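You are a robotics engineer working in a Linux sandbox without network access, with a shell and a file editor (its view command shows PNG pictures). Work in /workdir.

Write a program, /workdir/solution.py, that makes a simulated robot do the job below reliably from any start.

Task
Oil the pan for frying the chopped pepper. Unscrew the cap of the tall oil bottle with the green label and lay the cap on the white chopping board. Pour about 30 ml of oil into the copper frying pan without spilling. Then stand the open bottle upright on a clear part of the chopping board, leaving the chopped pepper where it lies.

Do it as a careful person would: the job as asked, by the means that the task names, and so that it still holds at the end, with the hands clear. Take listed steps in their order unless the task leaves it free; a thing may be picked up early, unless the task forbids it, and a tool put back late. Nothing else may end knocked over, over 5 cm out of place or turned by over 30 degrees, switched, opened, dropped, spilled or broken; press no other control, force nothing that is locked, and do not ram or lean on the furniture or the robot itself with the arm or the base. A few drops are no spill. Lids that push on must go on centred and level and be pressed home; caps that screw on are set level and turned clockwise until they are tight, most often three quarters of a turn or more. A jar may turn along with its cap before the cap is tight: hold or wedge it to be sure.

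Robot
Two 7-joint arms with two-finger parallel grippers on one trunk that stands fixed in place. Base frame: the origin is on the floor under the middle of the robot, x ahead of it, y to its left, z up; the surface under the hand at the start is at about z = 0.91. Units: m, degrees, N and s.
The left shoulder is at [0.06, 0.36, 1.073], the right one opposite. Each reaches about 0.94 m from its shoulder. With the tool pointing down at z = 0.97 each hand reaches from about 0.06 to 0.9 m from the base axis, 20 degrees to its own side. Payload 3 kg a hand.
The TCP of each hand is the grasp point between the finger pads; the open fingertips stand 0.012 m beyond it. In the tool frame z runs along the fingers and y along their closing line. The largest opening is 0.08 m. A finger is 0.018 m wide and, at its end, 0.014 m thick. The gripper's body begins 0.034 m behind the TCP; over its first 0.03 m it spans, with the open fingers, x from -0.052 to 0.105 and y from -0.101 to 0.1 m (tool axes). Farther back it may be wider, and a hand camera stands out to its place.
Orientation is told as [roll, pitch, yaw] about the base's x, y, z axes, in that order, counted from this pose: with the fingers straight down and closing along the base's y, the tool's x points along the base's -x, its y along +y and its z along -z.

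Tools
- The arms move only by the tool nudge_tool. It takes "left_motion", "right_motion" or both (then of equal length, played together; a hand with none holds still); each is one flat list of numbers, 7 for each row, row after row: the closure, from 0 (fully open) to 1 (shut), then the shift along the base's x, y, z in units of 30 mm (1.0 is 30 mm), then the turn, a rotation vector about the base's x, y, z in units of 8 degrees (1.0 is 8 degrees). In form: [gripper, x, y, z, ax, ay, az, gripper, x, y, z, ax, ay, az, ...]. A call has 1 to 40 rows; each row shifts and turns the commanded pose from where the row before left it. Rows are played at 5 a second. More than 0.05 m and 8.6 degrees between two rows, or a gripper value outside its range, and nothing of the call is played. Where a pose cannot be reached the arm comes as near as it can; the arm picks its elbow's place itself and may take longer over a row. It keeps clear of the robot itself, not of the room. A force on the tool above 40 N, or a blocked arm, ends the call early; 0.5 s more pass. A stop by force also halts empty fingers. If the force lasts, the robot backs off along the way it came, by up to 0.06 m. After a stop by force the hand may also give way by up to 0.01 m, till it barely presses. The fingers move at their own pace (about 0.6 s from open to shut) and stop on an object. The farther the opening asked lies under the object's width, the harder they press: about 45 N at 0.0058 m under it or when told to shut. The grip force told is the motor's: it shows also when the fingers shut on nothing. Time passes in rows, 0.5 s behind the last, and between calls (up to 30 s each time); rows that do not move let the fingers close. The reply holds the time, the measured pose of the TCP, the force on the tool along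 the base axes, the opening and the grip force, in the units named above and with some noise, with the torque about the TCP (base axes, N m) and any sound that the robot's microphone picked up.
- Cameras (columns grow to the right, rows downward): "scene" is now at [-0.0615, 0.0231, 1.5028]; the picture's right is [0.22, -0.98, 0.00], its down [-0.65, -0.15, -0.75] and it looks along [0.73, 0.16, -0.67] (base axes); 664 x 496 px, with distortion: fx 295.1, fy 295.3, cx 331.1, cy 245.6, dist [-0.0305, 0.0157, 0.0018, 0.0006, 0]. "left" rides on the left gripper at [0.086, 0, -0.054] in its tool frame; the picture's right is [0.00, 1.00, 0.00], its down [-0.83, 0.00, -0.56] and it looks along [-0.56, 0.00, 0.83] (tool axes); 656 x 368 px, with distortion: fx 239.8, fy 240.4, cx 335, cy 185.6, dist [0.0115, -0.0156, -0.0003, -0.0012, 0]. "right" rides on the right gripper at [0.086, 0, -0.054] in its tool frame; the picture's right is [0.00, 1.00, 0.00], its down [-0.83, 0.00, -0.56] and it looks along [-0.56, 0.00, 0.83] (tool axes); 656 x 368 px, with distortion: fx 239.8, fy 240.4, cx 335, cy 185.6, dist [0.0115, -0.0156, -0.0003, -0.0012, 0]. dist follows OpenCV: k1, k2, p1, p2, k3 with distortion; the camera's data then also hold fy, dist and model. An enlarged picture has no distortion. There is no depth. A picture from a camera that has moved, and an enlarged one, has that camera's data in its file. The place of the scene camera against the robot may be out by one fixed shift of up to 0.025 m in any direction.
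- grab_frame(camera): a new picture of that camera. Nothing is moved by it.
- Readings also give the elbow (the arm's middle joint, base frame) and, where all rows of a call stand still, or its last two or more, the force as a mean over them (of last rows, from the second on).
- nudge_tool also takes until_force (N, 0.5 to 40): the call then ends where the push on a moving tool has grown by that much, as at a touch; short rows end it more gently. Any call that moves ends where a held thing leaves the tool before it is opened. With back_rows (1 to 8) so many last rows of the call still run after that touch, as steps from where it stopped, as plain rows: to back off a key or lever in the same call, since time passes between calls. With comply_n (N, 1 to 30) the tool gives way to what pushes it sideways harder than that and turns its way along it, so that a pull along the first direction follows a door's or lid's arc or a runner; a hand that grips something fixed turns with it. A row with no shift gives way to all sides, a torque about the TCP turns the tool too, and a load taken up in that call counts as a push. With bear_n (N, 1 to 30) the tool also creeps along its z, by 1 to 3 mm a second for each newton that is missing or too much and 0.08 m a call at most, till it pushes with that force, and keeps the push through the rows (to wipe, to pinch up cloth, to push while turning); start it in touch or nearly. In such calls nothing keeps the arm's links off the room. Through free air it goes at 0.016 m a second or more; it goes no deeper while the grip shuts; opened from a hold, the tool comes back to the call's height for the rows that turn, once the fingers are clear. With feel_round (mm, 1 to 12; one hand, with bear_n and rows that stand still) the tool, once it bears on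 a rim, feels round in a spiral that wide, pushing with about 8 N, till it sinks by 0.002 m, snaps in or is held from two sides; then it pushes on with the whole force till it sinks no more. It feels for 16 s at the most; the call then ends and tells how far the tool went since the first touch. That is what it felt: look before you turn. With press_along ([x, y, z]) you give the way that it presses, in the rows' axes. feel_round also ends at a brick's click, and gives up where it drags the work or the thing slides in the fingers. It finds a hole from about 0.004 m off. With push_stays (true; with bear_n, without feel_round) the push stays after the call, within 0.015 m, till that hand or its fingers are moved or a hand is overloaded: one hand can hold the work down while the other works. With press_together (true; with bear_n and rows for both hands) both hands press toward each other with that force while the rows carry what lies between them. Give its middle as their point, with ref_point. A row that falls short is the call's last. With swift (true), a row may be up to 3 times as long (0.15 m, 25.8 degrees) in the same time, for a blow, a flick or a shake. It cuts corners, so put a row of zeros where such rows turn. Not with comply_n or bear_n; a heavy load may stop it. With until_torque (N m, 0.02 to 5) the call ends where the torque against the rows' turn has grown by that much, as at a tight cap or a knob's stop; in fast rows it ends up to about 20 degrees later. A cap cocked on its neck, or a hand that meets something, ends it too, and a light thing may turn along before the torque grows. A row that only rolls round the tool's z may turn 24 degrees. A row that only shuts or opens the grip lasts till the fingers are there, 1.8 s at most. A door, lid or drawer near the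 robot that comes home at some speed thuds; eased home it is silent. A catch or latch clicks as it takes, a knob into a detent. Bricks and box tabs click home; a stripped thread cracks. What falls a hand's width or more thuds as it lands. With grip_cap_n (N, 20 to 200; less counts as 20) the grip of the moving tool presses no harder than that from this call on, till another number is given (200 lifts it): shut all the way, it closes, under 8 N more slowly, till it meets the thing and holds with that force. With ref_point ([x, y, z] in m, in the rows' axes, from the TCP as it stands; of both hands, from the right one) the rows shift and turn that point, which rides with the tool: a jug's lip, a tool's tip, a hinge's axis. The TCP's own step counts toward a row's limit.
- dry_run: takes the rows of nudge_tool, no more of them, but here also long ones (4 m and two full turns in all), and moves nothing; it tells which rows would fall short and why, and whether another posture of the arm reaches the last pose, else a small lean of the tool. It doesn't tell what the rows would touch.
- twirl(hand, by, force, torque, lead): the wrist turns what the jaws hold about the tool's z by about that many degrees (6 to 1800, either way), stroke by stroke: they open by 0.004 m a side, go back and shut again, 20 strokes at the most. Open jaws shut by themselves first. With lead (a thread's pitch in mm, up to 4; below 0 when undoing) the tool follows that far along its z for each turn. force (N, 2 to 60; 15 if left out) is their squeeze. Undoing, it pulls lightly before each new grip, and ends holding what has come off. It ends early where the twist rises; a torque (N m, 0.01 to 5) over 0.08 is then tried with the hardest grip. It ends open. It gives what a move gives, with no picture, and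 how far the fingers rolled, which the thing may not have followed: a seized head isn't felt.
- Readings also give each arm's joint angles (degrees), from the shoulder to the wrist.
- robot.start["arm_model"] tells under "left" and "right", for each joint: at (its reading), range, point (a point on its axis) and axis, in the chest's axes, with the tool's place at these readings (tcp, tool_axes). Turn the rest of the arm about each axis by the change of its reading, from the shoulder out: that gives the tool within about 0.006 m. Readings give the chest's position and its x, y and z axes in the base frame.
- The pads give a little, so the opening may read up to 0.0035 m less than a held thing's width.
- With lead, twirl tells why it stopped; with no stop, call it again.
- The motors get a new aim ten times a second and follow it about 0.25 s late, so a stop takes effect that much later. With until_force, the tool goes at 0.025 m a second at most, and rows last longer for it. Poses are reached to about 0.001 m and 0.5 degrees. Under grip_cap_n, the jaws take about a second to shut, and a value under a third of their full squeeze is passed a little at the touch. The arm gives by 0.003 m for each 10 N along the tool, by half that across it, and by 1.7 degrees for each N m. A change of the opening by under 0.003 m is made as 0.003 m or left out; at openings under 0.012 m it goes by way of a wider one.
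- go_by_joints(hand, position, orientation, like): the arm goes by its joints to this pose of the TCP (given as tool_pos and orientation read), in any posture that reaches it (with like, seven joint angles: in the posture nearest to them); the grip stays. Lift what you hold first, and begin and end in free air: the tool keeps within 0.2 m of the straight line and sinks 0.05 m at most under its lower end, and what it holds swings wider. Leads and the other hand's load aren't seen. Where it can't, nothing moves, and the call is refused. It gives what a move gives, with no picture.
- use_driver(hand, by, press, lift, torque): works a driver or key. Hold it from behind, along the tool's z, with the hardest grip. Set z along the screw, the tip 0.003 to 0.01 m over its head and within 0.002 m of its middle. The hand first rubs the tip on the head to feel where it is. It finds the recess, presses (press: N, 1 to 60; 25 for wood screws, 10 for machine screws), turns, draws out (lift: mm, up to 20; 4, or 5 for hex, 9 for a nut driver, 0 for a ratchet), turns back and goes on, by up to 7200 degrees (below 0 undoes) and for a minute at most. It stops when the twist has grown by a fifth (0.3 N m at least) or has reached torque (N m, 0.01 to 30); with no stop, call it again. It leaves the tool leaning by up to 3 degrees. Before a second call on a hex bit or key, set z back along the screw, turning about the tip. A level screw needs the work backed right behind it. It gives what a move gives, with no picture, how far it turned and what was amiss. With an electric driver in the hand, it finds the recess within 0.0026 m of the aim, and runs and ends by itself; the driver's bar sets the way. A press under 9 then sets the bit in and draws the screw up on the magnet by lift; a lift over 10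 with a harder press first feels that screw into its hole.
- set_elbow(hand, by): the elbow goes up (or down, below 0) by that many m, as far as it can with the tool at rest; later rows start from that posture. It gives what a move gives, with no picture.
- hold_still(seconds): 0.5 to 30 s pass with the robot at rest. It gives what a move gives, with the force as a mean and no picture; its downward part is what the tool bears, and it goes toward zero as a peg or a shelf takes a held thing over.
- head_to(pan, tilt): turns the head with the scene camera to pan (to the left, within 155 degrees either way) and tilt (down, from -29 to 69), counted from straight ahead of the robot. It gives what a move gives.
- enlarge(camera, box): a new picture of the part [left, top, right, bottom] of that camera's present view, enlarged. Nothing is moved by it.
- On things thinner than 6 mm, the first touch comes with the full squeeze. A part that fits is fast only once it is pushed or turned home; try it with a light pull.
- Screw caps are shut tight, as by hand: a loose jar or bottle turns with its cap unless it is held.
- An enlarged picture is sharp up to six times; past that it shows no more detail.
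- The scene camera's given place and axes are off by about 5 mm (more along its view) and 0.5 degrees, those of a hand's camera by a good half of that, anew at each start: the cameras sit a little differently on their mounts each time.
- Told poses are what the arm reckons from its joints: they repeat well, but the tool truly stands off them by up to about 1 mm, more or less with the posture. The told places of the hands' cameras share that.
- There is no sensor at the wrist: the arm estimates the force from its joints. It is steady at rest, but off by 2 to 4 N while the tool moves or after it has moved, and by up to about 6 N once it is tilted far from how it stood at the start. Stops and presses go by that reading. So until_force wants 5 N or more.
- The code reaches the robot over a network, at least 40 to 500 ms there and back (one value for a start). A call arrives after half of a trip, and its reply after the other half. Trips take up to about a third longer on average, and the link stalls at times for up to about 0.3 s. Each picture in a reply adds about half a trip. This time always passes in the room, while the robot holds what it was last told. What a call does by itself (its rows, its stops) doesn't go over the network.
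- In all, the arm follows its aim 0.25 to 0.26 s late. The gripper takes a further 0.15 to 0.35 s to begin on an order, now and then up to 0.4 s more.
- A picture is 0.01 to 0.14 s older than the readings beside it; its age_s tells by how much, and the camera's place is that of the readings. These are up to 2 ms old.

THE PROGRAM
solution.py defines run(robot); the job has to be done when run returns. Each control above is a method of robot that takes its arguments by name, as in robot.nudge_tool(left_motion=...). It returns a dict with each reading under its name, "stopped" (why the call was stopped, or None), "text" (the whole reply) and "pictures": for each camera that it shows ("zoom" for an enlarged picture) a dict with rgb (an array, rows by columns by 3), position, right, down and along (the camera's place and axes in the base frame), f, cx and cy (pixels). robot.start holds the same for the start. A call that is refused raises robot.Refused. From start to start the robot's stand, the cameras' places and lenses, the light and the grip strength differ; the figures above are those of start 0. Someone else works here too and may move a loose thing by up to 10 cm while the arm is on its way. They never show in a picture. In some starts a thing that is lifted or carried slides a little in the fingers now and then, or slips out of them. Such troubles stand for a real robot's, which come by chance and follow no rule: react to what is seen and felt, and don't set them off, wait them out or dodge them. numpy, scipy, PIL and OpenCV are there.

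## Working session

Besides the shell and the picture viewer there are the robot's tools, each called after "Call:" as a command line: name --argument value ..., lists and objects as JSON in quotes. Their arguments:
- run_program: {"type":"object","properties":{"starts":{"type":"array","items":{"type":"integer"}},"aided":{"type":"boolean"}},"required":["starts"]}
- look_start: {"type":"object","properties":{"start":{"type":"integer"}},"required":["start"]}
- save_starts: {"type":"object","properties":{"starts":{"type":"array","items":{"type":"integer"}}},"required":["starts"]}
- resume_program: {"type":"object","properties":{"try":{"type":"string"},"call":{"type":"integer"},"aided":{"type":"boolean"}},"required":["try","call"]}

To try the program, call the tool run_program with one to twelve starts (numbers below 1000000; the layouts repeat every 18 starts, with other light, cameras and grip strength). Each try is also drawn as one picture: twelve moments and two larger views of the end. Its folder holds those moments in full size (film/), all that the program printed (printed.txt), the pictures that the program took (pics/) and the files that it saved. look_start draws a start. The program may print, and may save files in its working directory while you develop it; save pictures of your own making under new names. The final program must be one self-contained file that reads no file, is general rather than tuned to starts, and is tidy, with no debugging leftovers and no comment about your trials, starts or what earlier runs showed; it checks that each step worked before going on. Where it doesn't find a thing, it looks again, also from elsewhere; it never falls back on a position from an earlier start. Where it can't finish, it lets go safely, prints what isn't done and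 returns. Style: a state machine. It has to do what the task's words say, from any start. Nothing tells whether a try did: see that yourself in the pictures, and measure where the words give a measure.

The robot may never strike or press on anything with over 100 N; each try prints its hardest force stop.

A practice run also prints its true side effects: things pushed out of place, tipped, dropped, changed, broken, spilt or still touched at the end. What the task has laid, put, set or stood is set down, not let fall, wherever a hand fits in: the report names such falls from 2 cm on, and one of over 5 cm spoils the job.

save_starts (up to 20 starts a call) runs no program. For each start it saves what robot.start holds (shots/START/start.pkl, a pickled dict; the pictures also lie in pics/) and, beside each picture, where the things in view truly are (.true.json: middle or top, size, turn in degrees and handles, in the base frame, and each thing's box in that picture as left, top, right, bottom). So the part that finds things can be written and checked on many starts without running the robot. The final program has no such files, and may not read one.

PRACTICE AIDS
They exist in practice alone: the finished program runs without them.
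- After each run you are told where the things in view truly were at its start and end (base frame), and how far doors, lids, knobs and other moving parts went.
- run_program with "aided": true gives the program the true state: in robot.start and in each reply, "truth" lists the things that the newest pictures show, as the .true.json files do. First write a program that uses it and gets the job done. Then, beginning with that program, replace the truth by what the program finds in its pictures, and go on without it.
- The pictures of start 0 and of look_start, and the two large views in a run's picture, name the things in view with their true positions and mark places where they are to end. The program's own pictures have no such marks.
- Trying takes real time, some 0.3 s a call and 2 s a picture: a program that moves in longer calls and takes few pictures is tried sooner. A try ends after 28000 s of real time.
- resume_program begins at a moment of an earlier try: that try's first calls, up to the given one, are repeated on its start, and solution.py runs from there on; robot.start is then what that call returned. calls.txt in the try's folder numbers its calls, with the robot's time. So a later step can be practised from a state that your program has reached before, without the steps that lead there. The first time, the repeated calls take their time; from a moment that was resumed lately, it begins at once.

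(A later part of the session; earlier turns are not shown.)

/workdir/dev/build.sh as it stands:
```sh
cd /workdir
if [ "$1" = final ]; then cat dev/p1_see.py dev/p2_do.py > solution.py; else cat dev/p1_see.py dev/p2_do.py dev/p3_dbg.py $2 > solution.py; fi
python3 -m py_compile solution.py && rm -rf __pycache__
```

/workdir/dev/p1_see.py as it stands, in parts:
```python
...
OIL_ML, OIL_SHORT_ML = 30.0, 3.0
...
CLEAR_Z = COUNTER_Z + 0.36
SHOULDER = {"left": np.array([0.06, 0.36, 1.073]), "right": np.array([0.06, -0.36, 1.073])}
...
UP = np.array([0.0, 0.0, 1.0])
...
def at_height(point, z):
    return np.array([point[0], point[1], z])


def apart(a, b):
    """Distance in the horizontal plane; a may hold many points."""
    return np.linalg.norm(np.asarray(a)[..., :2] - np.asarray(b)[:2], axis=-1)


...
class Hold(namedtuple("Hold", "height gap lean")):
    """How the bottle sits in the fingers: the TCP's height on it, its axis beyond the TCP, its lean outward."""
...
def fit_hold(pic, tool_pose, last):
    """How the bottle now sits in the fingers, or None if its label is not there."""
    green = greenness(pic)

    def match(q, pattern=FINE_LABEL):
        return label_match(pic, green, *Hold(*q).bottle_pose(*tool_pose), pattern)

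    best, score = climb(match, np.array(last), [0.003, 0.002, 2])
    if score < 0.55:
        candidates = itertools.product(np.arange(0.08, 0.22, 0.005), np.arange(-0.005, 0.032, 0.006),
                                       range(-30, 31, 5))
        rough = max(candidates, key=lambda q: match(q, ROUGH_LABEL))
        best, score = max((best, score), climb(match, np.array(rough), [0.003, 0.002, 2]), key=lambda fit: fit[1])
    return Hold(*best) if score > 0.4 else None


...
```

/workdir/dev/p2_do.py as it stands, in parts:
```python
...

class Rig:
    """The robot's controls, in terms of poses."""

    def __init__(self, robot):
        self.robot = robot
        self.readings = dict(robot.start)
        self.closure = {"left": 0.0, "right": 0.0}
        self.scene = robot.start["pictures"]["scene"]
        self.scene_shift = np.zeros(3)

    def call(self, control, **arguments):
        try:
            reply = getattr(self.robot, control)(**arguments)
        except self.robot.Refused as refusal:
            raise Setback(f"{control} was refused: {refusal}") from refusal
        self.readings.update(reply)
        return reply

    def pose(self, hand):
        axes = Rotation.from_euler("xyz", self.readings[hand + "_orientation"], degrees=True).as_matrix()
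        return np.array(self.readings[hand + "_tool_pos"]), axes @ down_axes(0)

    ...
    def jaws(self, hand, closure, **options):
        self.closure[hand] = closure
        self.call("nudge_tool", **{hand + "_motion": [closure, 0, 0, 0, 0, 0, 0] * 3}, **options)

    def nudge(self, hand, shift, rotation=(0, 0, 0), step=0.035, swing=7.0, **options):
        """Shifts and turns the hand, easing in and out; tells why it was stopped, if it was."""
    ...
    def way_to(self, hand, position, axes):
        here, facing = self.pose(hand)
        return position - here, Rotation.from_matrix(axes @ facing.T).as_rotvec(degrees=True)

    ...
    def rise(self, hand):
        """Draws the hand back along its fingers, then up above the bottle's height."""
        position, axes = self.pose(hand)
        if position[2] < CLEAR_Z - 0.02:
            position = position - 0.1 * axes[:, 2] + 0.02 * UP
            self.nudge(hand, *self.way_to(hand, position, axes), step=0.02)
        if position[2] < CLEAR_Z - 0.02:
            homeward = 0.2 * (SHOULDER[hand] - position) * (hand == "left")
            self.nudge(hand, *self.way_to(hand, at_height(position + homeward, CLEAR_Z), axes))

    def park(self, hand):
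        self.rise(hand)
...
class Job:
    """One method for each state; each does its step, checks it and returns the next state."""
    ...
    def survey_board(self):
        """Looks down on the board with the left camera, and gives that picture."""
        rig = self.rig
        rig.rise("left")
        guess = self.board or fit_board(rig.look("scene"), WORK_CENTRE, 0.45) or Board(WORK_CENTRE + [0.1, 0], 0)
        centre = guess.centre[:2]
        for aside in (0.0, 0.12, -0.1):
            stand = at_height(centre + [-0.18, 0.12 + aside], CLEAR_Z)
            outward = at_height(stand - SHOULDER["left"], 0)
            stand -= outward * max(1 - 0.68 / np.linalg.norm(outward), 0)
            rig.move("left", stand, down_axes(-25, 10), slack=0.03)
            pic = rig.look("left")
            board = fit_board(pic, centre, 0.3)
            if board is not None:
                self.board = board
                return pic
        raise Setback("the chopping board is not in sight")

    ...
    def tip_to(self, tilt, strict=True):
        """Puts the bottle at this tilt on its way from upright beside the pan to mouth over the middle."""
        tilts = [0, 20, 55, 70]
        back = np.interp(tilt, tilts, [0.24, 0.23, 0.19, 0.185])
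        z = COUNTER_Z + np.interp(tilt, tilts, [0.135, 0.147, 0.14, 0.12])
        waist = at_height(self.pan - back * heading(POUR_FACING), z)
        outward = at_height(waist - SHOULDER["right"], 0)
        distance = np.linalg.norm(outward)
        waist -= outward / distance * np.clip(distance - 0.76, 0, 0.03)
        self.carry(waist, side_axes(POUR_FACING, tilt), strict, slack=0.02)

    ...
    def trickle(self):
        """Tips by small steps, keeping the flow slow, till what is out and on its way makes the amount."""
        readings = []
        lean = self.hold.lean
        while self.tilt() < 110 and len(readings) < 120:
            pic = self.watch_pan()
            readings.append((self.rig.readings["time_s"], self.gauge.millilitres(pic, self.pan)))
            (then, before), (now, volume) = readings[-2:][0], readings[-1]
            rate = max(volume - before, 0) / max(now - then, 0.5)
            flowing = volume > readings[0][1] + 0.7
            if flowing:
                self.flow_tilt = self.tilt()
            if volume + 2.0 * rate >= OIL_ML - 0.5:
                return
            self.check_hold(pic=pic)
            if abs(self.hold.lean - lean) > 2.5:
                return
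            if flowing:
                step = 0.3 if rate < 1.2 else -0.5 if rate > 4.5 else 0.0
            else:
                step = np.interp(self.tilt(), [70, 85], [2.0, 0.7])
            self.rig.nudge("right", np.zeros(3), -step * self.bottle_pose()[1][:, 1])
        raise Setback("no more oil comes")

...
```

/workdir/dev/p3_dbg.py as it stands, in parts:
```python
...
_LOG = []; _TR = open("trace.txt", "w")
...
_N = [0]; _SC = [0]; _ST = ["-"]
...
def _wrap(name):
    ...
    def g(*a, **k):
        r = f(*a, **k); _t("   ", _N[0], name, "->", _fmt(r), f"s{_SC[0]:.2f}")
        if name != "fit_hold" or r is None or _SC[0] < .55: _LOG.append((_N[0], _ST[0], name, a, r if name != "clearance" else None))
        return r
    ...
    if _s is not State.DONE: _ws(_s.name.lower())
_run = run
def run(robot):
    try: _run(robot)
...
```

View /workdir/runs/012_start2/film.png

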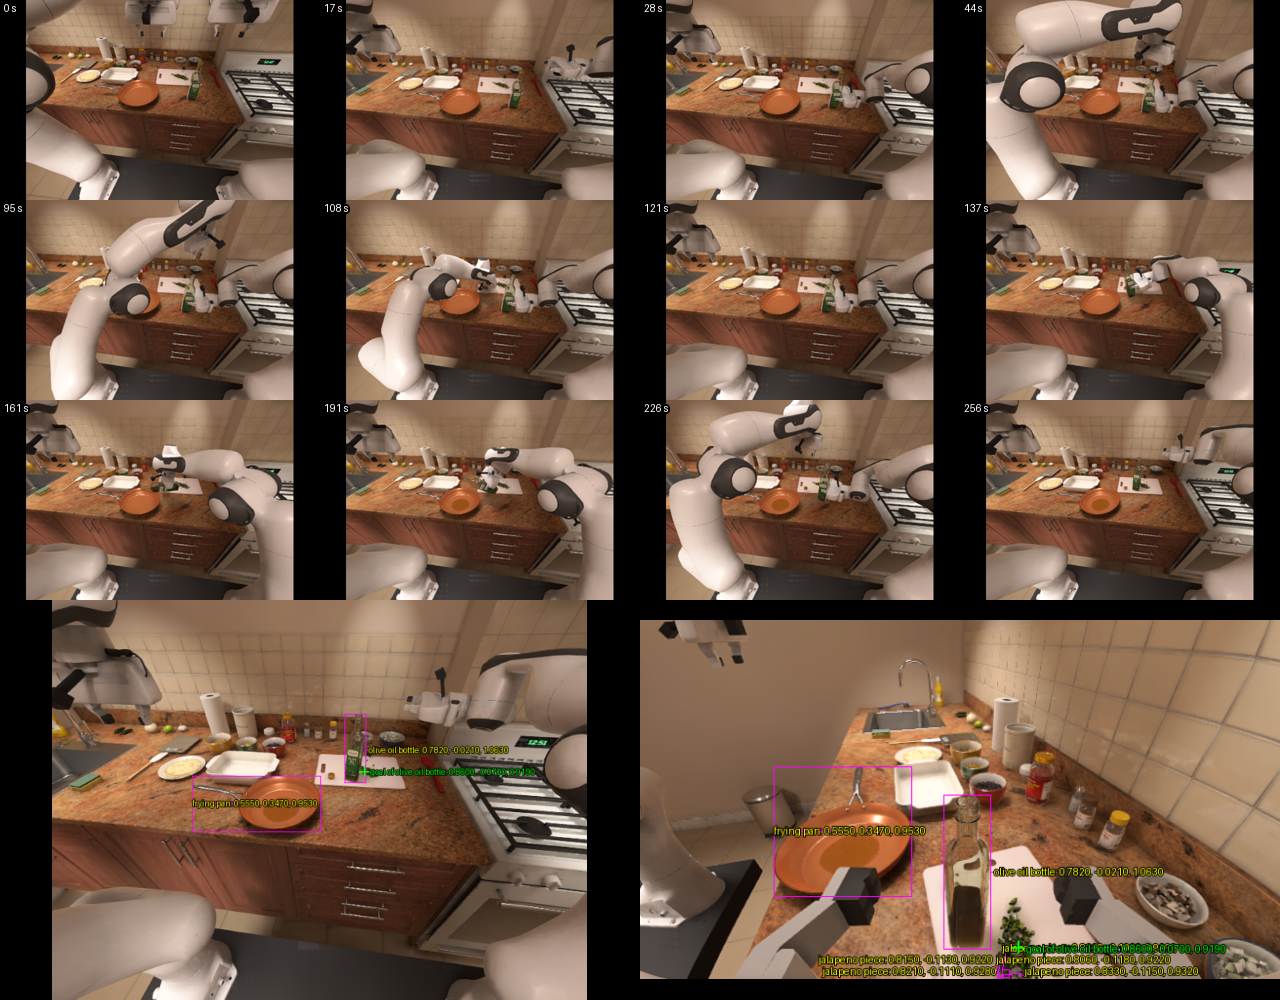

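```bash
cd /workdir; cut -c1-170 runs/012_start2/trace.txt | sed 's/nudge_tool/n/; s/Hold//' | awk '!/fit_pan/' | head -215
```

```text
STATE find_bottle 0
1 n 3.6 l [0.3598, 0.4997, 1.3302] [-0.1, 0.0, 0.0] F [-0.2, 0.4, 1.0] w 0.0801 q [ 11 -40 -21 113 -14 104  -8] 
2 head_to 4.8 r [0.4448, -0.1932, 1.3844] [0.0, 0.0, 0.0] F [0.3, 2.0, -0.9] w 0.0801 q [ 10 -17  10  90   3 107  20] 
    3 spot_bottle -> [ 0.594 -0.15   0.91 ] s0.00
    4 fit_standing_bottle -> ([ 0.59  -0.153  0.91 ], 90.052) s0.47
5 n 7.7 r [0.5904, -0.1534, 1.2918] [-0.1, 0.3, 40.2] F [-0.8, -0.4, 0.2] w 0.0801 q [ 12   5  10  80  -1  96 -18] 
    6 fit_cap -> [ 0.576 -0.15   1.201] s0.76
7 n 12.1 r [0.5905, -0.1534, 1.2913] [0.2, -0.4, -60.0] F [0.5, -0.9, -0.5] w 0.0801 q [15  4  7 81 -1 95 82] 
    8 fit_cap -> [ 0.575 -0.15   1.201] s0.69
    9 fit_standing_bottle -> ([ 0.59  -0.153  0.91 ], 90.095) s0.80
    10 fit_camera_shift -> ([-0.006  0.    -0.007], 92.188) s0.82
    11 fit_standing_bottle -> ([ 0.575 -0.149  0.91 ], 91.961) s0.81
12 n 17.1 r [0.5752, -0.2896, 1.2493] [-81.9, 89.8, -171.7] F [1.4, -4.2, 0.2] w 0.0801 q [ -4  -1 -13 117  82 105  62] 
    13 fit_standing_bottle -> ([ 0.575 -0.149  0.91 ], 92.050) s0.81
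14 n 19.5 r [0.5751, -0.2787, 1.0796] [-120.4, 90.0, 149.9] F [-0.1, -4.4, -0.5] w 0.0801 q [ -4  13 -12 124  80 103  42] 
    15 fit_standing_bottle -> ([ 0.575 -0.149  0.91 ], 92.148) s0.81
16 n 21.5 r [0.5753, -0.2143, 1.0263] [-137.0, 89.9, 132.8] F [1.1, -4.4, -0.4] w 0.0801 q [  0  17  -8 126  86  96  37] 
STATE grasp_bottle 16
    17 fit_standing_bottle -> ([ 0.575 -0.149  0.91 ], 92.057) s0.81
18 n 22.5 r [0.5777, -0.2152, 1.0244] [-120.5, 90.0, 151.6] F [1.9, -3.5, -1.4] w 0.0801 q [  0  18  -8 124  84  98  37] 
19 n 26.3 r [0.5748, -0.1546, 1.0246] [-133.0, 90.0, 139.0] F [-0.3, -5.7, -1.1] w 0.0801 q [  4  17  -4 126  89  93  37] 
    20 fit_standing_bottle -> ([ 0.575 -0.149  0.91 ], 91.975) s0.78
21 n 28.1 r [0.5749, -0.1549, 1.0244] [-124.4, 90.0, 147.6] F [0.0, -5.9, -1.1] w 0.0616 q [  4  17  -4 126  89  93  37] 
    22 fit_hold -> (0.114, 0.006, -0.018) s0.78
STATE unscrew_cap 22
    25 fit_board -> ([ 0.857 -0.045  0.919], 3.803) s0.42
26 n 30.4 r [0.5748, -0.1548, 1.0421] [-57.9, 90.0, -145.9] F [-0.3, -4.6, -6.9] w 0.0616 q [  4  15  -4 126  89  92  39] 
    27 fit_hold -> (0.114, 0.006, 0.039) s0.78
28 n 32.4 r [0.5589, -0.1364, 1.0421] [-88.2, 90.0, -176.2] F [1.3, -4.5, -8.6] w 0.0616 q [  5  13  -3 129  90  91  38] 
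    29 fit_hold -> (0.114, 0.006, 0.044) s0.78
30 n 34.5 r [0.5417, -0.1182, 1.0419] [-88.2, 90.0, -176.2] F [2.9, -5.9, -6.7] w 0.0616 q [  6  11  -2 132  92  89  37] 
    31 fit_hold -> (0.115, 0.005, 0.046) s0.78
32 n 36.4 r [0.5253, -0.0998, 1.0431] [-92.4, 90.0, 179.6] F [1.6, -3.9, -7.1] w 0.0616 q [  7   9   0 135  94  87  36] 
    33 fit_hold -> (0.115, 0.005, 0.104) s0.78
34 n 39.3 r [0.5256, -0.0999, 1.0246] [-120.0, 90.0, 152.0] F [0.9, -4.3, -5.1] w 0.0616 q [  7  11   0 135  94  87  34] stopped in row 10 (right hand): the forc
    35 fit_hold -> (0.115, 0.005, 0.025) s0.78
36 n 44.1 l [0.4947, -0.0644, 1.2706] [0.1, 0.2, -45.0] F [-0.4, 0.2, -0.5] w 0.0801 q [34 12 13 74 -3 95  1] 
37 n 45.9 l [0.5255, -0.094, 1.2279] [-0.1, -0.3, -65.0] F [1.5, 0.5, -0.7] w 0.0801 q [ 33  19  15  71  -4  91 -18] 
    38 fit_cap -> [ 0.524 -0.097  1.201] s0.81
39 n 50.3 l [0.5256, -0.0941, 1.2282] [-0.3, -0.1, 34.9] F [0.0, 0.3, -0.4] w 0.0801 q [41 19  5 71 -2 91 80] 
    40 fit_cap -> [ 0.526 -0.097  1.201] s0.83
41 n 52.7 l [0.5254, -0.0961, 1.2277] [0.1, 0.0, -0.2] F [-0.7, 0.5, 1.4] w 0.0801 q [38 19  9 70 -3 91 46] 
42 n 54.5 l [0.5251, -0.0968, 1.1959] [0.1, 0.0, 0.4] F [0.5, 0.1, 1.1] w 0.0801 q [38 18  9 76 -3 86 46] 
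43 twirl 89.5 l [0.5246, -0.0968, 1.2047] [-0.1, -0.6, 50.4] F [-0.6, 0.8, -0.1] w 0.0317 q [40 18  7 75 -3 87 96] it has come off its thread and is still held
44 n 90.7 l [0.5247, -0.0968, 1.2045] [0.0, -0.6, 50.4] F [-0.6, 0.7, -0.2] w 0.0317 q [40 18  7 75 -3 87 96] 
45 n 92.9 l [0.5249, -0.0972, 1.2395] [0.0, -0.6, 50.4] F [-1.0, 1.0, -1.1] w 0.0317 q [40 20  7 67 -3 93 96] 
STATE lay_cap 45
46 n 94.9 l [0.5232, -0.0967, 1.3143] [-0.1, -0.6, 50.4] F [0.7, 0.7, 0.3] w 0.0317 q [ 43  37   6  26  -5 117  96] 
    47 fit_board -> ([ 0.858 -0.046  0.919], 3.389) s0.44
48 n 98.9 l [0.6775, 0.075, 1.2697] [-0.2, -10.2, -24.9] F [0.6, 0.7, 0.9] w 0.0317 q [19 19  8 66 -2 84  1] 
    49 fit_board -> ([ 0.856 -0.052  0.919], 1.881) s0.78
    49 clearance -> (arr, arr) s0.78
50 n 101.6 l [0.7361, 0.0881, 1.1355] [0.1, -9.7, -21.7] F [0.9, 0.8, 0.6] w 0.0317 q [18 26  6 75 -3 69  2] 
51 n 103.8 l [0.7621, 0.0768, 0.9792] [0.3, -10.1, -22.3] F [1.0, -0.5, 1.0] w 0.0317 q [18 37  5 81 -4 52  2] 
    52 clearance -> (arr, arr) s0.78
53 n 105.8 l [0.7713, 0.0736, 0.9484] [-0.1, -10.1, -21.7] F [0.4, 1.2, -0.1] w 0.0317 q [18 41  5 79 -4 50  2] 
54 n 108.3 l [0.7719, 0.0734, 0.9352] [-0.1, -10.0, -21.7] F [1.0, 0.3, 0.9] w 0.0317 q [18 42  5 79 -4 49  2] stopped in row 10 (left hand): the force on the to
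55 n 110.0 l [0.772, 0.0733, 0.935] [-0.1, -10.0, -21.7] F [0.8, 0.3, 0.6] w 0.0476 q [18 42  5 79 -4 49  2] 
56 n 112.0 l [0.7588, 0.0785, 1.0137] [-0.1, -10.1, -21.7] F [0.1, 0.9, -0.3] w 0.0476 q [18 35  6 80 -4 55  2] 
    57 fit_cap -> [0.773 0.07  0.939] s0.82
STATE pour 57
58 n 114.6 l [0.7422, 0.0848, 1.132] [-0.2, -10.1, -21.7] F [0.0, -0.2, 0.4] w 0.0798 q [17 28  6 74 -3 69  2] 
59 n 117.0 l [0.6059, 0.1408, 1.2704] [-0.1, -10.1, -21.7] F [0.8, 0.1, 0.2] w 0.0798 q [15 -1  6 93  0 78  0] 
60 n 120.9 l [0.3598, 0.5008, 1.3302] [0.0, 0.0, -0.3] F [-0.5, 0.3, 0.1] w 0.0798 q [ -1 -37 -14 114  -9 103 -15] 
63 n 122.6 r [0.5261, -0.0999, 1.0426] [105.4, 89.8, 17.7] F [1.2, -3.3, -6.6] w 0.0616 q [  7   9   0 135  94  87  36] 
    64 fit_hold -> (0.116, 0.005, -0.398) s0.78
65 n 124.6 r [0.5475, -0.0783, 1.0428] [89.0, 89.8, 5.3] F [-0.6, -4.5, -6.2] w 0.0616 q [  8  14   1 127  92  88  38] 
    66 fit_hold -> (0.116, 0.006, -0.282) s0.78
67 n 126.6 r [0.5689, -0.0575, 1.043] [35.9, 89.8, -44.4] F [-0.5, -4.8, -7.2] w 0.0616 q [  9  19   2 120  90  89  41] 
    68 fit_hold -> (0.115, 0.006, -0.280) s0.77
69 n 128.6 r [0.5915, -0.0365, 1.0433] [52.9, 89.5, -23.6] F [1.2, -6.1, -7.3] w 0.0616 q [ 10  24   2 112  88  90  44] 
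    70 fit_hold -> (0.116, 0.007, -0.426) s0.77
71 n 130.6 r [0.6123, -0.0155, 1.0429] [19.0, 89.8, -53.7] F [-0.3, -1.5, -6.7] w 0.0616 q [ 10  30   3 103  86  92  47] 
    72 fit_hold -> (0.115, 0.007, -0.208) s0.77
73 n 132.6 r [0.6343, 0.0054, 1.0431] [28.1, 90.0, -40.7] F [-0.2, -3.9, -7.8] w 0.0616 q [11 37  4 93 84 94 51] 
    74 fit_hold -> (0.116, 0.007, -0.075) s0.77
75 n 134.6 r [0.6565, 0.0254, 1.0438] [7.9, 89.9, -57.3] F [-0.2, -5.1, -7.1] w 0.0616 q [12 44  5 81 82 96 55] 
    76 fit_hold -> (0.115, 0.008, -0.047) s0.76
78 n 136.7 r [0.6546, 0.0306, 1.0514] [1.0, 80.0, -63.9] F [0.6, -5.9, -8.9] w 0.0616 q [15 40  2 82 76 91 58] 
    79 fit_hold -> (0.115, 0.008, -0.253) s0.77
80 n 138.8 r [0.6519, 0.0357, 1.0605] [-0.9, 69.5, -65.8] F [0.8, -5.4, -7.2] w 0.0616 q [19 36  0 82 69 86 62] 
    81 fit_hold -> (0.116, 0.007, -0.165) s0.78
83 n 141.0 r [0.6456, 0.0477, 1.0594] [-0.3, 58.1, -65.2] F [2.7, -3.6, -6.6] w 0.0616 q [24 33 -3 82 61 80 66] 
    84 fit_hold -> (0.115, 0.008, 0.241) s0.76
85 n 143.1 r [0.6402, 0.061, 1.0584] [0.0, 46.4, -65.1] F [1.4, -3.0, -6.7] w 0.0616 q [29 32 -5 82 52 75 72] 
    86 fit_hold -> (0.115, 0.008, -0.065) s0.73
87 n 145.0 r [0.6346, 0.0732, 1.0559] [-0.1, 35.1, -64.8] F [2.1, -1.7, -7.4] w 0.0616 q [35 31 -8 81 42 72 78] 
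    88 fit_hold -> (0.114, 0.007, 0.802) s0.67
90 n 147.3 r [0.6322, 0.0776, 1.0436] [0.2, 25.8, -64.8] F [-0.1, -0.9, -7.1] w 0.0616 q [ 39  31 -10  81  33  69  83] 
    91 fit_hold -> (0.115, 0.009, -0.061) s0.58
    ML 0.0 tilt 64.1
    92 fit_hold -> (0.114, 0.008, 1.146) s0.58
93 n 148.5 r [0.6321, 0.078, 1.0436] [0.1, 23.9, -64.8] F [1.3, -1.5, -6.0] w 0.0616 q [ 40  31 -10  81  32  69  84] 
    ML 0.0 tilt 67.2
    94 fit_hold -> (0.114, 0.007, 1.176) s0.57
95 n 149.5 r [0.6328, 0.0773, 1.0441] [-0.1, 21.9, -65.0] F [1.5, -0.6, -7.1] w 0.0616 q [ 41  32 -11  80  30  69  86] 
    ML 0.0 tilt 69.3
    96 fit_hold -> (0.114, 0.008, 1.418) s0.57
97 n 150.5 r [0.6324, 0.0778, 1.0428] [0.2, 19.9, -64.9] F [-1.2, -0.9, -5.8] w 0.0616 q [ 43  32 -14  80  29  69  86] 
    ML 0.0 tilt 71.5
    98 fit_hold -> (0.113, 0.007, 1.551) s0.56
99 n 151.6 r [0.6324, 0.078, 1.0437] [0.1, 18.1, -65.0] F [-1.1, -1.0, -7.7] w 0.0616 q [ 44  32 -14  79  27  69  87] 
    ML 0.0 tilt 73.5
    100 fit_hold -> (0.114, 0.008, 0.635) s0.55
101 n 152.6 r [0.6323, 0.0781, 1.0432] [0.1, 16.0, -64.9] F [1.3, 0.1, -7.5] w 0.0616 q [ 45  32 -15  79  26  69  88] 
    ML 0.0 tilt 74.6
    102 fit_hold -> (0.114, 0.008, 0.328) s0.54
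103 n 153.8 r [0.6326, 0.0783, 1.0436] [0.2, 14.6, -64.9] F [2.1, -0.9, -7.9] w 0.0616 q [ 46  32 -15  79  24  70  89] 
    ML 0.0 tilt 75.7
    104 fit_hold -> (0.114, 0.008, 0.250) s0.54
105 n 155.0 r [0.6327, 0.0781, 1.0429] [0.2, 13.2, -64.9] F [-0.5, 0.3, -6.2] w 0.0616 q [ 46  32 -16  79  23  70  90] 
    ML 0.0 tilt 77.0
    106 fit_hold -> (0.113, 0.007, 1.628) s0.53
107 n 156.2 r [0.6324, 0.0775, 1.0432] [0.1, 11.7, -65.0] F [0.3, 0.4, -5.1] w 0.0616 q [ 47  32 -16  78  22  70  91] 
    ML 0.0 tilt 79.9
    108 fit_hold -> (0.114, 0.008, 0.406) s0.53
109 n 157.4 r [0.6323, 0.078, 1.0431] [0.2, 10.4, -64.9] F [-0.4, -1.4, -6.3] w 0.0616 q [ 47  33 -17  78  20  70  91] 
    ML 0.0 tilt 80.0
    110 fit_hold -> (0.113, 0.008, 0.455) s0.53
111 n 158.6 r [0.6324, 0.0782, 1.0436] [0.3, 9.4, -64.9] F [1.4, -1.0, -7.7] w 0.0616 q [ 48  33 -17  78  20  70  92] 
    ML 0.0 tilt 81.1
    112 fit_hold -> (0.113, 0.008, 0.404) s0.53
113 n 159.8 r [0.6323, 0.0778, 1.0436] [-0.1, 8.5, -65.0] F [0.9, -0.3, -6.3] w 0.0616 q [ 48  33 -17  77  19  71  92] 
    ML 0.0 tilt 81.9
    114 fit_hold -> (0.113, 0.008, 0.415) s0.53
115 n 161.0 r [0.6322, 0.0781, 1.0437] [0.1, 7.5, -64.9] F [0.7, -0.7, -5.9] w 0.0616 q [ 48  33 -17  77  18  71  93] 
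    ML 0.0 tilt 82.9
    116 fit_hold -> (0.113, 0.008, 0.382) s0.52
117 n 162.2 r [0.6323, 0.0786, 1.0428] [0.2, 6.2, -64.9] F [0.3, -1.9, -6.0] w 0.0616 q [ 49  33 -18  77  17  71  94] 
    ML 0.0 tilt 84.2
    118 fit_hold -> (0.114, 0.007, 0.436) s0.53
119 n 163.4 r [0.6326, 0.0776, 1.0433] [0.0, 5.8, -65.0] F [0.8, -0.2, -6.7] w 0.0616 q [ 49  34 -18  76  16  71  94] 
    ML 0.0 tilt 84.6
    120 fit_hold -> (0.113, 0.008, 0.462) s0.53
121 n 164.6 r [0.6323, 0.0785, 1.0434] [0.0, 5.0, -65.0] F [-1.0, -0.3, -6.8] w 0.0616 q [ 49  34 -18  76  16  71  94] 
    ML 0.0 tilt 85.5
    122 fit_hold -> (0.113, 0.008, 0.443) s0.53
123 n 165.8 r [0.6328, 0.0782, 1.0433] [0.0, 4.2, -65.0] F [0.6, 0.5, -7.2] w 0.0616 q [ 50  34 -18  76  15  71  95] 
    ML 0.0 tilt 86.2
    124 fit_hold -> (0.113, 0.008, 0.436) s0.53
125 n 167.0 r [0.6317, 0.0778, 1.0435] [0.3, 3.6, -65.0] F [-1.7, -1.6, -6.4] w 0.0616 q [ 50  34 -19  77  14  71  95] 
    ML 0.0 tilt 86.8
    126 fit_hold -> (0.113, 0.008, 0.613) s0.52
127 n 168.2 r [0.6322, 0.0781, 1.0437] [0.1, 2.9, -65.1] F [0.8, -0.1, -6.4] w 0.0616 q [ 50  34 -19  76  14  72  95] 
    ML 0.0 tilt 87.7
    128 fit_hold -> (0.113, 0.008, 0.747) s0.53
129 n 169.4 r [0.6324, 0.0782, 1.0437] [0.1, 2.1, -65.1] F [-0.6, 0.9, -6.3] w 0.0616 q [ 51  34 -19  76  13  72  96] 
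    ML 0.0 tilt 88.6
    130 fit_hold -> (0.113, 0.008, 0.674) s0.53
131 n 170.5 r [0.6325, 0.0781, 1.0435] [-0.1, 1.6, -65.1] F [0.6, -0.8, -7.0] w 0.0616 q [ 51  34 -19  75  13  72  96] 
    ML 0.0 tilt 89.1
    132 fit_hold -> (0.113, 0.007, 0.736) s0.53
133 n 171.7 r [0.6321, 0.0778, 1.0436] [0.0, 0.8, -65.1] F [3.3, 0.0, -5.6] w 0.0616 q [ 51  34 -19  75  12  72  96] 
    ML 0.0 tilt 89.9
    134 fit_hold -> (0.113, 0.008, 0.460) s0.53
135 n 172.9 r [0.6321, 0.0781, 1.0436] [0.3, 0.1, -65.1] F [1.1, 0.5, -7.4] w 0.0616 q [ 52  34 -20  75  12  72  97] 
    ML 0.0 tilt 90.4
    136 fit_hold -> (0.113, 0.007, 0.983) s0.52
137 n 174.1 r [0.6321, 0.0782, 1.0437] [0.1, -0.4, -65.1] F [0.0, -0.2, -5.7] w 0.0616 q [ 52  35 -20  75  11  72  97] 
    ML 2.7 tilt 91.4
    138 fit_hold -> (0.113, 0.007, 1.074) s0.53
139 n 175.2 r [0.6321, 0.0782, 1.0437] [0.1, -0.4, -65.1] F [0.1, -0.4, -5.8] w 0.0616 q [ 52  35 -20  75  11  72  97] 
    ML 7.4 tilt 91.5
    140 fit_hold -> (0.113, 0.007, 1.030) s0.53
141 n 176.4 r [0.6321, 0.0782, 1.0437] [0.1, -0.4, -65.1] F [0.2, -0.2, -5.5] w 0.0616 q [ 52  35 -20  75  11  72  97] 
    ML 11.6 tilt 91.4
    142 fit_hold -> (0.113, 0.007, 1.008) s0.53
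143 n 177.6 r [0.6321, 0.0782, 1.0437] [0.1, -0.4, -65.1] F [0.2, -0.4, -5.6] w 0.0616 q [ 52  34 -20  75  11  72  97] 
    ML 15.9 tilt 91.4
    144 fit_hold -> (0.113, 0.007, 1.040) s0.53
145 n 178.8 r [0.6321, 0.0782, 1.0437] [0.1, -0.4, -65.1] F [0.0, -0.2, -5.5] w 0.0616 q [ 52  34 -20  75  11  72  97] 
    ML 20.1 tilt 91.4
    146 fit_hold -> (0.113, 0.007, 1.047) s0.53
147 n 180.2 r [0.6321, 0.0782, 1.0437] [0.1, -0.4, -65.1] F [0.0, -0.1, -5.7] w 0.0616 q [ 52  34 -20  75  11  72  97] 
    ML 23.3 tilt 91.4
    148 fit_hold -> (0.113, 0.007, 1.027) s0.53
149 n 181.3 r [0.6321, 0.0782, 1.0438] [0.1, -0.4, -65.1] F [0.2, -0.1, -5.6] w 0.0616 q [ 52  34 -20  75  11  72  97] 
    ML 26.6 tilt 91.4
151 n 182.6 r [0.6327, 0.0779, 1.0536] [-0.1, 11.6, -65.0] F [0.8, -1.3, -6.1] w 0.0616 q [ 46  32 -16  77  21  71  91] 
152 hold_still 187.2 r [0.6324, 0.0781, 1.0538] [0.0, 11.5, -65.0] F [1.7, -1.4, -7.0] w 0.0616 q [ 46  32 -16  77  21  71  91] 
    ML 32.0 tilt 79.5
154 n 189.2 r [0.6331, 0.0761, 1.0511] [0.3, 21.2, -65.1] F [2.2, -0.5, -8.1] w 0.0616 q [ 42  31 -13  80  30  70  86] 
    155 fit_hold -> (0.114, 0.007, 1.357) s0.56
156 n 191.2 r [0.6337, 0.0759, 1.0492] [-0.2, 31.3, -65.2] F [1.2, -2.4, -8.2] w 0.0616 q [ 37  31 -10  81  39  71  80] 
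    157 fit_hold -> (0.115, 0.007, 0.823) s0.63
158 n 193.4 r [0.639, 0.0619, 1.0522] [-0.4, 44.4, -65.1] F [1.5, -0.8, -7.3] w 0.0616 q [31 32 -6 82 50 74 72] 
    159 fit_hold -> (0.115, 0.007, 0.580) s0.73
160 n 195.6 r [0.6457, 0.0481, 1.0554] [0.4, 57.4, -64.4] F [0.4, -1.2, -6.4] w 0.0616 q [24 33 -3 83 60 80 65] 
    161 fit_hold -> (0.115, 0.008, 0.255) s0.76
162 n 197.8 r [0.6521, 0.0354, 1.0597] [-0.4, 70.3, -65.5] F [-0.1, -2.6, -6.4] w 0.0616 q [18 36  0 82 70 86 61] 
    163 fit_hold -> (0.116, 0.008, -0.147) s0.77
164 n 199.8 r [0.6542, 0.0305, 1.0526] [-0.8, 80.2, -65.9] F [1.1, -1.6, -6.3] w 0.0616 q [14 40  3 82 76 91 58] 
    165 fit_hold -> (0.116, 0.008, -0.326) s0.77
166 n 201.8 r [0.6573, 0.0257, 1.0453] [14.7, 89.7, -50.5] F [0.4, -3.1, -4.6] w 0.0616 q [12 44  4 81 82 96 55] 
    167 fit_hold -> (0.115, 0.008, -0.044) s0.77
STATE stand_bottle 167
168 n 203.9 r [0.6351, 0.0039, 1.0446] [12.5, 89.7, -59.2] F [1.7, -4.5, -5.9] w 0.0616 q [11 35  4 96 86 92 50] 
    169 fit_hold -> (0.115, 0.007, -0.225) s0.77
170 n 205.9 r [0.6124, -0.0174, 1.0446] [-0.1, 89.6, -78.2] F [2.8, -3.0, -8.2] w 0.0616 q [ 10  27   3 108  90  88  46] 
    171 fit_hold -> (0.115, 0.007, -0.275) s0.77
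172 n 207.9 r [0.5899, -0.0385, 1.0451] [10.5, 89.5, -74.6] F [1.8, -2.5, -5.6] w 0.0616 q [ 10  20   3 118  95  84  42] 
    173 fit_hold -> (0.116, 0.006, -0.198) s0.77
174 n 209.9 r [0.5685, -0.0594, 1.0448] [28.3, 89.8, -63.3] F [2.1, -2.7, -5.2] w 0.0616 q [  9  13   3 128 100  81  38] 
    175 fit_hold -> (0.115, 0.005, -0.074) s0.77
176 n 211.9 r [0.5457, -0.0799, 1.0434] [9.7, 89.9, -88.7] F [2.7, -3.7, -6.2] w 0.0616 q [  9   7   3 137 106  78  35] 
    177 fit_hold -> (0.115, 0.005, 0.060) s0.77
178 n 213.9 r [0.5245, -0.099, 1.0432] [9.6, 90.0, -95.4] F [1.2, -2.0, -5.4] w 0.0616 q [  8   1   3 145 112  75  32] 
    179 fit_hold -> (0.115, 0.004, 0.059) s0.76
180 n 218.5 l [0.6744, 0.0678, 1.2708] [-0.4, -9.9, -24.5] F [-1.1, 0.2, -0.1] w 0.0798 q [18 20 10 66 -3 85  2] 
    181 fit_board -> ([ 0.856 -0.052  0.919], 1.892) s0.78
    181 clearance -> (arr, arr) s0.78
182 n 219.7 r [0.5244, -0.0991, 1.0523] [-37.7, 90.0, -142.6] F [2.4, -2.9, -4.5] w 0.0616 q [  8   0   3 145 112  75  33] 
    183 fit_hold -> (0.115, 0.004, 0.098) s0.77
184 n 221.8 r [0.5558, -0.0892, 1.0524] [-41.6, 90.0, -146.5] F [-0.2, -3.0, -6.5] w 0.0616 q [  9   4   3 138 112  74  34] 
    185 fit_hold -> (0.115, 0.005, 0.086) s0.76
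```

```bash
cd /workdir; python3 - <<'E'
s=open('dev/p1_see.py').read()
s=s.replace('if score < 0.55:','if score < 0.48:').replace('return Hold(*best) if score > 0.4 else None','return Hold(*best) if score > 0.36 else None')
open('dev/p1_see.py','w').write(s)
s=open('dev/p2_do.py').read()
s=s.replace('if volume + 2.0 * rate >= OIL_ML - 0.5:','if volume + 2.4 * rate >= OIL_ML:')
s=s.replace('''        position, axes = self.pose(hand)
        if position[2] < CLEAR_Z - 0.02:
            position = position - 0.1 * axes[:, 2] + 0.02 * UP
            self.nudge(hand, *self.way_to(hand, position, axes), step=0.02)
        if position[2] < CLEAR_Z - 0.02:
            homeward = 0.2 * (SHOULDER[hand] - position) * (hand == "left")
            self.nudge(hand, *self.way_to(hand, at_height(position + homeward, CLEAR_Z), axes))
''','''        position, axes = self.pose(hand)
        if position[2] < CLEAR_Z - 0.01:
            position = position - 0.1 * axes[:, 2] + 0.02 * UP
            position[2] = min(position[2], CLEAR_Z)
            self.nudge(hand, *self.way_to(hand, position, axes), step=0.02)
        if position[2] < CLEAR_Z - 0.01:
            position = within_reach(hand, at_height(position, CLEAR_Z), 0.68)
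            self.nudge(hand, *self.way_to(hand, position, axes))
''')
s=s.replace('''            stand = at_height(centre + [-0.18, 0.12 + aside], CLEAR_Z)
            outward = at_height(stand - SHOULDER["left"], 0)
            stand -= outward * max(1 - 0.68 / np.linalg.norm(outward), 0)
''','''            stand = within_reach("left", at_height(centre + [-0.18, 0.12 + aside], CLEAR_Z), 0.68)
''')
s=s.replace('''        outward = at_height(waist - SHOULDER["right"], 0)
        distance = np.linalg.norm(outward)
        waist -= outward / distance * np.clip(distance - 0.76, 0, 0.03)
''','''        waist = within_reach("right", waist, max(0.76, apart(waist, SHOULDER["right"]) - 0.03))
''')
s=s.replace('''class Rig:
''','''def within_reach(hand, point, reach):
    """The point, drawn toward the hand's shoulder till it is no farther from it than reach."""
    outward = at_height(point - SHOULDER[hand], 0)
    return point - outward * max(1 - reach / np.linalg.norm(outward), 0)


class Rig:
''')
open('dev/p2_do.py','w').write(s)
s=open('dev/p3_dbg.py').read()
s=s.replace('if name != "fit_hold" or r is None or _SC[0] < .55: _LOG.append((_N[0], _ST[0], name, a, r if name != "clearance" else None))',
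 'if name not in ("fit_hold", "fit_pan") or r is None: _LOG.append((_N[0], _ST[0], name, [tuple(x) if isinstance(x, tuple) else x for x in a], None if name == "clearance" else tuple(r) if isinstance(r, tuple) else r))')
s=s.replace('_run = run\n','''def _level(j, tag):
    p = j.rig.call("enlarge", camera="right", box=[215, 60, 455, 368])["pictures"]["zoom"]; _LOG.append((_N[0], tag, "level", [p, j.foot, j.facing], j.oil))
_g = Job.grasp_bottle; _k = Job.check
Job.grasp_bottle = lambda s: (_level(s, "before"), _g(s))[1]
Job.check = lambda s: (_level(s, "after"), _k(s))[1]
_run = run
''')
open('dev/p3_dbg.py','w').write(s)
E
sh dev/build.sh dev
```

```text
(no output)
```

Call:
run_program --starts '[1,13,3,5,15,16]'

```text
start 1: the program ran to its end; ended at 252 s after 206 calls; force stops 0; side effects: none; picture: runs/013_start1/film.png
truly, at the start (base frame, m): olive oil bottle middle [0.525, -0.1, 1.054], turned -90.0 degrees; frying pan middle [0.505, 0.397, 0.953], turned -90.0 degrees; chopping board top [0.81, -0.02, 0.919], turned -88.0 degrees; lid middle [0.525, -0.1, 1.191], turned -90.0 degrees
truly, at the end (base frame, m): olive oil bottle middle [0.735, 0.032, 1.063], turned -106.0 degrees; frying pan middle [0.505, 0.397, 0.953], turned -90.0 degrees; chopping board top [0.81, -0.02, 0.919], turned -88.0 degrees; jalapeno piece middle [0.783, -0.065, 0.932], turned -87.0 degrees; jalapeno piece middle [0.771, -0.062, 0.928], turned -113.0 degrees; jalapeno piece middle [0.765, -0.088, 0.922], turned -91.0 degrees; jalapeno piece middle [0.762, -0.081, 0.923], turned -91.0 degrees; jalapeno piece middle [0.761, -0.076, 0.921], turned -91.0 degrees; jalapeno piece middle [0.774, -0.07, 0.926], turned -82.0 degrees; jalapeno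 piece middle [0.756, -0.068, 0.922], turned -93.0 degrees; jalapeno piece middle [0.766, -0.046, 0.928], turned -124.0 degrees; jalapeno piece middle [0.756, -0.06, 0.922], turned -85.0 degrees; jalapeno piece middle [0.782, -0.096, 0.921], turned -98.0 degrees; jalapeno piece middle [0.765, -0.063, 0.922], turned -88.0 degrees; jalapeno piece middle [0.772, -0.053, 0.926], turned -78.0 degrees; jalapeno piece middle [0.79, -0.062, 0.928], turned -96.0 degrees
truly, parts that move: top drawer unit drawer slides from 0 (shut) to 475 (open) mm: 0 at the start, 0 to 0 on the way, 0 at the end
Done: about 34 ml of oil are in the pan; cap and bottle are on the board.
91.9:1.4 91.0:6.3 91.1:10.3 90.9:14.0 91.1:17.5 91.1:20.9 91.1:23.8 91.1:26.3 79.2:33.7

start 13: the program ran to its end; ended at 228 s after 208 calls; force stops 0; side effects: none; picture: runs/013_start13/film.png
truly, at the start (base frame, m): olive oil bottle middle [0.525, -0.1, 1.054], turned -90.0 degrees; frying pan middle [0.505, 0.397, 0.953], turned -90.0 degrees; chopping board top [0.81, -0.02, 0.919], turned -88.0 degrees; lid middle [0.525, -0.1, 1.191], turned -90.0 degrees
truly, at the end (base frame, m): olive oil bottle middle [0.734, 0.031, 1.063], turned -106.0 degrees; frying pan middle [0.505, 0.397, 0.953], turned -90.0 degrees; chopping board top [0.81, -0.02, 0.919], turned -88.0 degrees; jalapeno piece middle [0.783, -0.065, 0.932], turned -87.0 degrees; jalapeno piece middle [0.771, -0.061, 0.928], turned -113.0 degrees; jalapeno piece middle [0.765, -0.088, 0.922], turned -91.0 degrees; jalapeno piece middle [0.762, -0.08, 0.923], turned -91.0 degrees; jalapeno piece middle [0.761, -0.076, 0.921], turned -91.0 degrees; jalapeno piece middle [0.774, -0.07, 0.926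], turned -82.0 degrees; jalapeno piece middle [0.756, -0.068, 0.922], turned -93.0 degrees; jalapeno piece middle [0.766, -0.046, 0.928], turned -124.0 degrees; jalapeno piece middle [0.756, -0.06, 0.922], turned -85.0 degrees; jalapeno piece middle [0.782, -0.095, 0.921], turned -98.0 degrees; jalapeno piece middle [0.765, -0.063, 0.922], turned -88.0 degrees; jalapeno piece middle [0.772, -0.053, 0.926], turned -78.0 degrees; jalapeno piece middle [0.79, -0.062, 0.928], turned -96.0 degrees
truly, parts that move: top drawer unit drawer slides from 0 (shut) to 475 (open) mm: 0 at the start, 0 to 0 on the way, 0 at the end
Done: about 32 ml of oil are in the pan; cap and bottle are on the board.
91.2:1.8 91.1:6.2 91.1:10.0 91.1:13.0 91.1:16.8 91.2:20.0 91.2:22.9 79.0:31.6

start 3: the program ran to its end; ended at 268 s after 245 calls; force stops 0; side effects: none; picture: runs/013_start3/film.png
truly, at the start (base frame, m): olive oil bottle middle [0.525, -0.15, 1.054], turned -90.0 degrees; frying pan middle [0.505, 0.347, 0.953], turned -90.0 degrees; chopping board top [0.81, -0.07, 0.919], turned -88.0 degrees; lid middle [0.525, -0.15, 1.191], turned -90.0 degrees
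truly, at the end (base frame, m): olive oil bottle middle [0.73, -0.016, 1.063], turned -103.0 degrees; frying pan middle [0.505, 0.347, 0.953], turned -90.0 degrees; chopping board top [0.81, -0.07, 0.919], turned -88.0 degrees; jalapeno piece middle [0.783, -0.115, 0.932], turned -87.0 degrees; jalapeno piece middle [0.771, -0.111, 0.928], turned -113.0 degrees; jalapeno piece middle [0.762, -0.13, 0.923], turned -91.0 degrees; jalapeno piece middle [0.765, -0.138, 0.922], turned -91.0 degrees; jalapeno piece middle [0.761, -0.126, 0.921], turned -91.0 degrees; jalapeno piece middle [0.756, -0.118, 0.922], turned -93.0 degrees; jalapeno piece middle [0.774, -0.12, 0.926], turned -82.0 degrees; jalapeno piece middle [0.766, -0.096, 0.928], turned -124.0 degrees; jalapeno piece middle [0.756, -0.11, 0.922], turned -85.0 degrees; jalapeno piece middle [0.765, -0.113, 0.922], turned -88.0 degrees; jalapeno piece middle [0.772, -0.103, 0.926], turned -78.0 degrees; jalapeno piece middle [0.782, -0.145, 0.921], turned -98.0 degrees; jalapeno piece middle [0.79, -0.112, 0.928], turned -96.0 degrees
truly, parts that move: top drawer unit drawer slides from 0 (shut) to 475 (open) mm: 0 at the start, 0 to 0 on the way, 0 at the end
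Done: about 42 ml of oil are in the pan; cap and bottle are on the board.
90.3:0.7 90.7:6.2 90.5:12.5 89.8:17.1 89.2:20.5 89.2:23.5 77.3:26.8 80.8:26.8 81.9:26.9 82.9:26.9 84.0:26.9 84.6:26.8 85.5:26.8 85.8:26.9 86.7:26.9 87.2:26.9 88.1:26.9 88.8:26.9 89.2:26.9 90.1:26.9 90.6:27.3 91.3:27.8 91.8:30.3 79.8:42.1

start 5: the program ran to its end; ended at 330 s after 245 calls; force stops 0; side effects: none; picture: runs/013_start5/film.png
truly, at the start (base frame, m): olive oil bottle middle [0.575, -0.15, 1.054], turned -90.0 degrees; frying pan middle [0.555, 0.347, 0.953], turned -90.0 degrees; chopping board top [0.86, -0.07, 0.919], turned -88.0 degrees; lid middle [0.575, -0.15, 1.191], turned -90.0 degrees
truly, at the end (base frame, m): olive oil bottle middle [0.781, -0.013, 1.063], turned -106.0 degrees; frying pan middle [0.555, 0.347, 0.953], turned -90.0 degrees; chopping board top [0.86, -0.07, 0.919], turned -88.0 degrees; jalapeno piece middle [0.812, -0.131, 0.923], turned -91.0 degrees; jalapeno piece middle [0.815, -0.138, 0.922], turned -91.0 degrees; jalapeno piece middle [0.821, -0.112, 0.928], turned -113.0 degrees; jalapeno piece middle [0.833, -0.115, 0.931], turned -87.0 degrees; jalapeno piece middle [0.811, -0.126, 0.921], turned -91.0 degrees; jalapeno piece middle [0.806, -0.118, 0.922], turned -93.0 degrees; jalapeno piece middle [0.816, -0.096, 0.928], turned -124.0 degrees; jalapeno piece middle [0.824, -0.12, 0.926], turned -82.0 degrees; jalapeno piece middle [0.806, -0.11, 0.922], turned -85.0 degrees; jalapeno piece middle [0.815, -0.113, 0.922], turned -88.0 degrees; jalapeno piece middle [0.822, -0.103, 0.925], turned -77.0 degrees; jalapeno piece middle [0.832, -0.146, 0.921], turned -98.0 degrees; jalapeno piece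 middle [0.822, -0.118, 0.921], turned -93.0 degrees
truly, parts that move: top drawer unit drawer slides from 0 (shut) to 475 (open) mm: 0 at the start, 0 to 0 on the way, 0 at the end; second drawer unit drawer slides from 0 (shut) to 475 (open) mm: 0 at the start, 0 to 0 on the way, 0 at the end
at call 58 LAY_CAP: the cap is not seen on the board.
SOUND 61 find_cap heard: thud
Done: about 33 ml of oil are in the pan; cap and bottle are on the board.
92.3:2.5 92.2:7.4 92.2:12.4 92.2:16.6 92.2:20.6 92.2:24.0 92.2:27.0 80.2:32.8

start 15: the program ran to its end; ended at 355 s after 211 calls; force stops 0; side effects: none; picture: runs/013_start15/film.png
truly, at the start (base frame, m): olive oil bottle middle [0.575, -0.15, 1.054], turned -90.0 degrees; frying pan middle [0.555, 0.347, 0.953], turned -90.0 degrees; chopping board top [0.86, -0.07, 0.919], turned -88.0 degrees; lid middle [0.575, -0.15, 1.191], turned -90.0 degrees
truly, at the end (base frame, m): olive oil bottle middle [0.78, -0.012, 1.063], turned -107.0 degrees; frying pan middle [0.555, 0.347, 0.953], turned -90.0 degrees; chopping board top [0.86, -0.07, 0.919], turned -88.0 degrees; jalapeno piece middle [0.812, -0.131, 0.923], turned -91.0 degrees; jalapeno piece middle [0.815, -0.138, 0.922], turned -91.0 degrees; jalapeno piece middle [0.821, -0.112, 0.928], turned -113.0 degrees; jalapeno piece middle [0.833, -0.115, 0.932], turned -87.0 degrees; jalapeno piece middle [0.811, -0.126, 0.921], turned -91.0 degrees; jalapeno piece middle [0.806, -0.118, 0.922], turned -93.0 degrees; jalapeno piece middle [0.816, -0.096, 0.928], turned -124.0 degrees; jalapeno piece middle [0.824, -0.12, 0.926], turned -82.0 degrees; jalapeno piece middle [0.806, -0.11, 0.922], turned -85.0 degrees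; jalapeno piece middle [0.815, -0.113, 0.922], turned -88.0 degrees; jalapeno piece middle [0.822, -0.103, 0.925], turned -78.0 degrees; jalapeno piece middle [0.832, -0.146, 0.921], turned -98.0 degrees; jalapeno piece middle [0.822, -0.118, 0.921], turned -93.0 degrees
truly, parts that move: top drawer unit drawer slides from 0 (shut) to 475 (open) mm: 0 at the start, 0 to 0 on the way, 0 at the end; second drawer unit drawer slides from 0 (shut) to 475 (open) mm: 0 at the start, 0 to 0 on the way, 0 at the end
Done: about 32 ml of oil are in the pan; cap and bottle are on the board.
91.3:4.9 90.5:12.5 91.3:18.7 91.3:24.3 79.6:31.5

start 16: the program ran to its end; ended at 280 s after 209 calls; force stops 0; side effects: none; picture: runs/013_start16/film.png
truly, at the start (base frame, m): olive oil bottle middle [0.575, -0.15, 1.054], turned -90.0 degrees; frying pan middle [0.555, 0.347, 0.953], turned -90.0 degrees; chopping board top [0.86, -0.07, 0.919], turned -88.0 degrees; lid middle [0.575, -0.15, 1.191], turned -90.0 degrees
truly, at the end (base frame, m): olive oil bottle middle [0.78, -0.007, 1.063], turned -105.0 degrees; frying pan middle [0.555, 0.347, 0.953], turned -90.0 degrees; chopping board top [0.86, -0.07, 0.919], turned -88.0 degrees; jalapeno piece middle [0.812, -0.13, 0.923], turned -91.0 degrees; jalapeno piece middle [0.815, -0.138, 0.922], turned -91.0 degrees; jalapeno piece middle [0.821, -0.111, 0.928], turned -113.0 degrees; jalapeno piece middle [0.833, -0.115, 0.932], turned -87.0 degrees; jalapeno piece middle [0.806, -0.118, 0.922], turned -93.0 degrees; jalapeno piece middle [0.811, -0.126, 0.921], turned -91.0 degrees; jalapeno piece middle [0.816, -0.096, 0.928], turned -124.0 degrees; jalapeno piece middle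 [0.824, -0.12, 0.926], turned -82.0 degrees; jalapeno piece middle [0.806, -0.11, 0.922], turned -85.0 degrees; jalapeno piece middle [0.815, -0.113, 0.922], turned -88.0 degrees; jalapeno piece middle [0.822, -0.103, 0.926], turned -78.0 degrees; jalapeno piece middle [0.822, -0.118, 0.921], turned -93.0 degrees; jalapeno piece middle [0.832, -0.145, 0.921], turned -98.0 degrees
truly, parts that move: top drawer unit drawer slides from 0 (shut) to 475 (open) mm: 0 at the start, 0 to 0 on the way, 0 at the end
Done: about 30 ml of oil are in the pan; cap and bottle are on the board.
92.3:0.3 92.7:5.4 92.9:11.5 92.7:16.9 92.9:21.9 80.7:30.0
```

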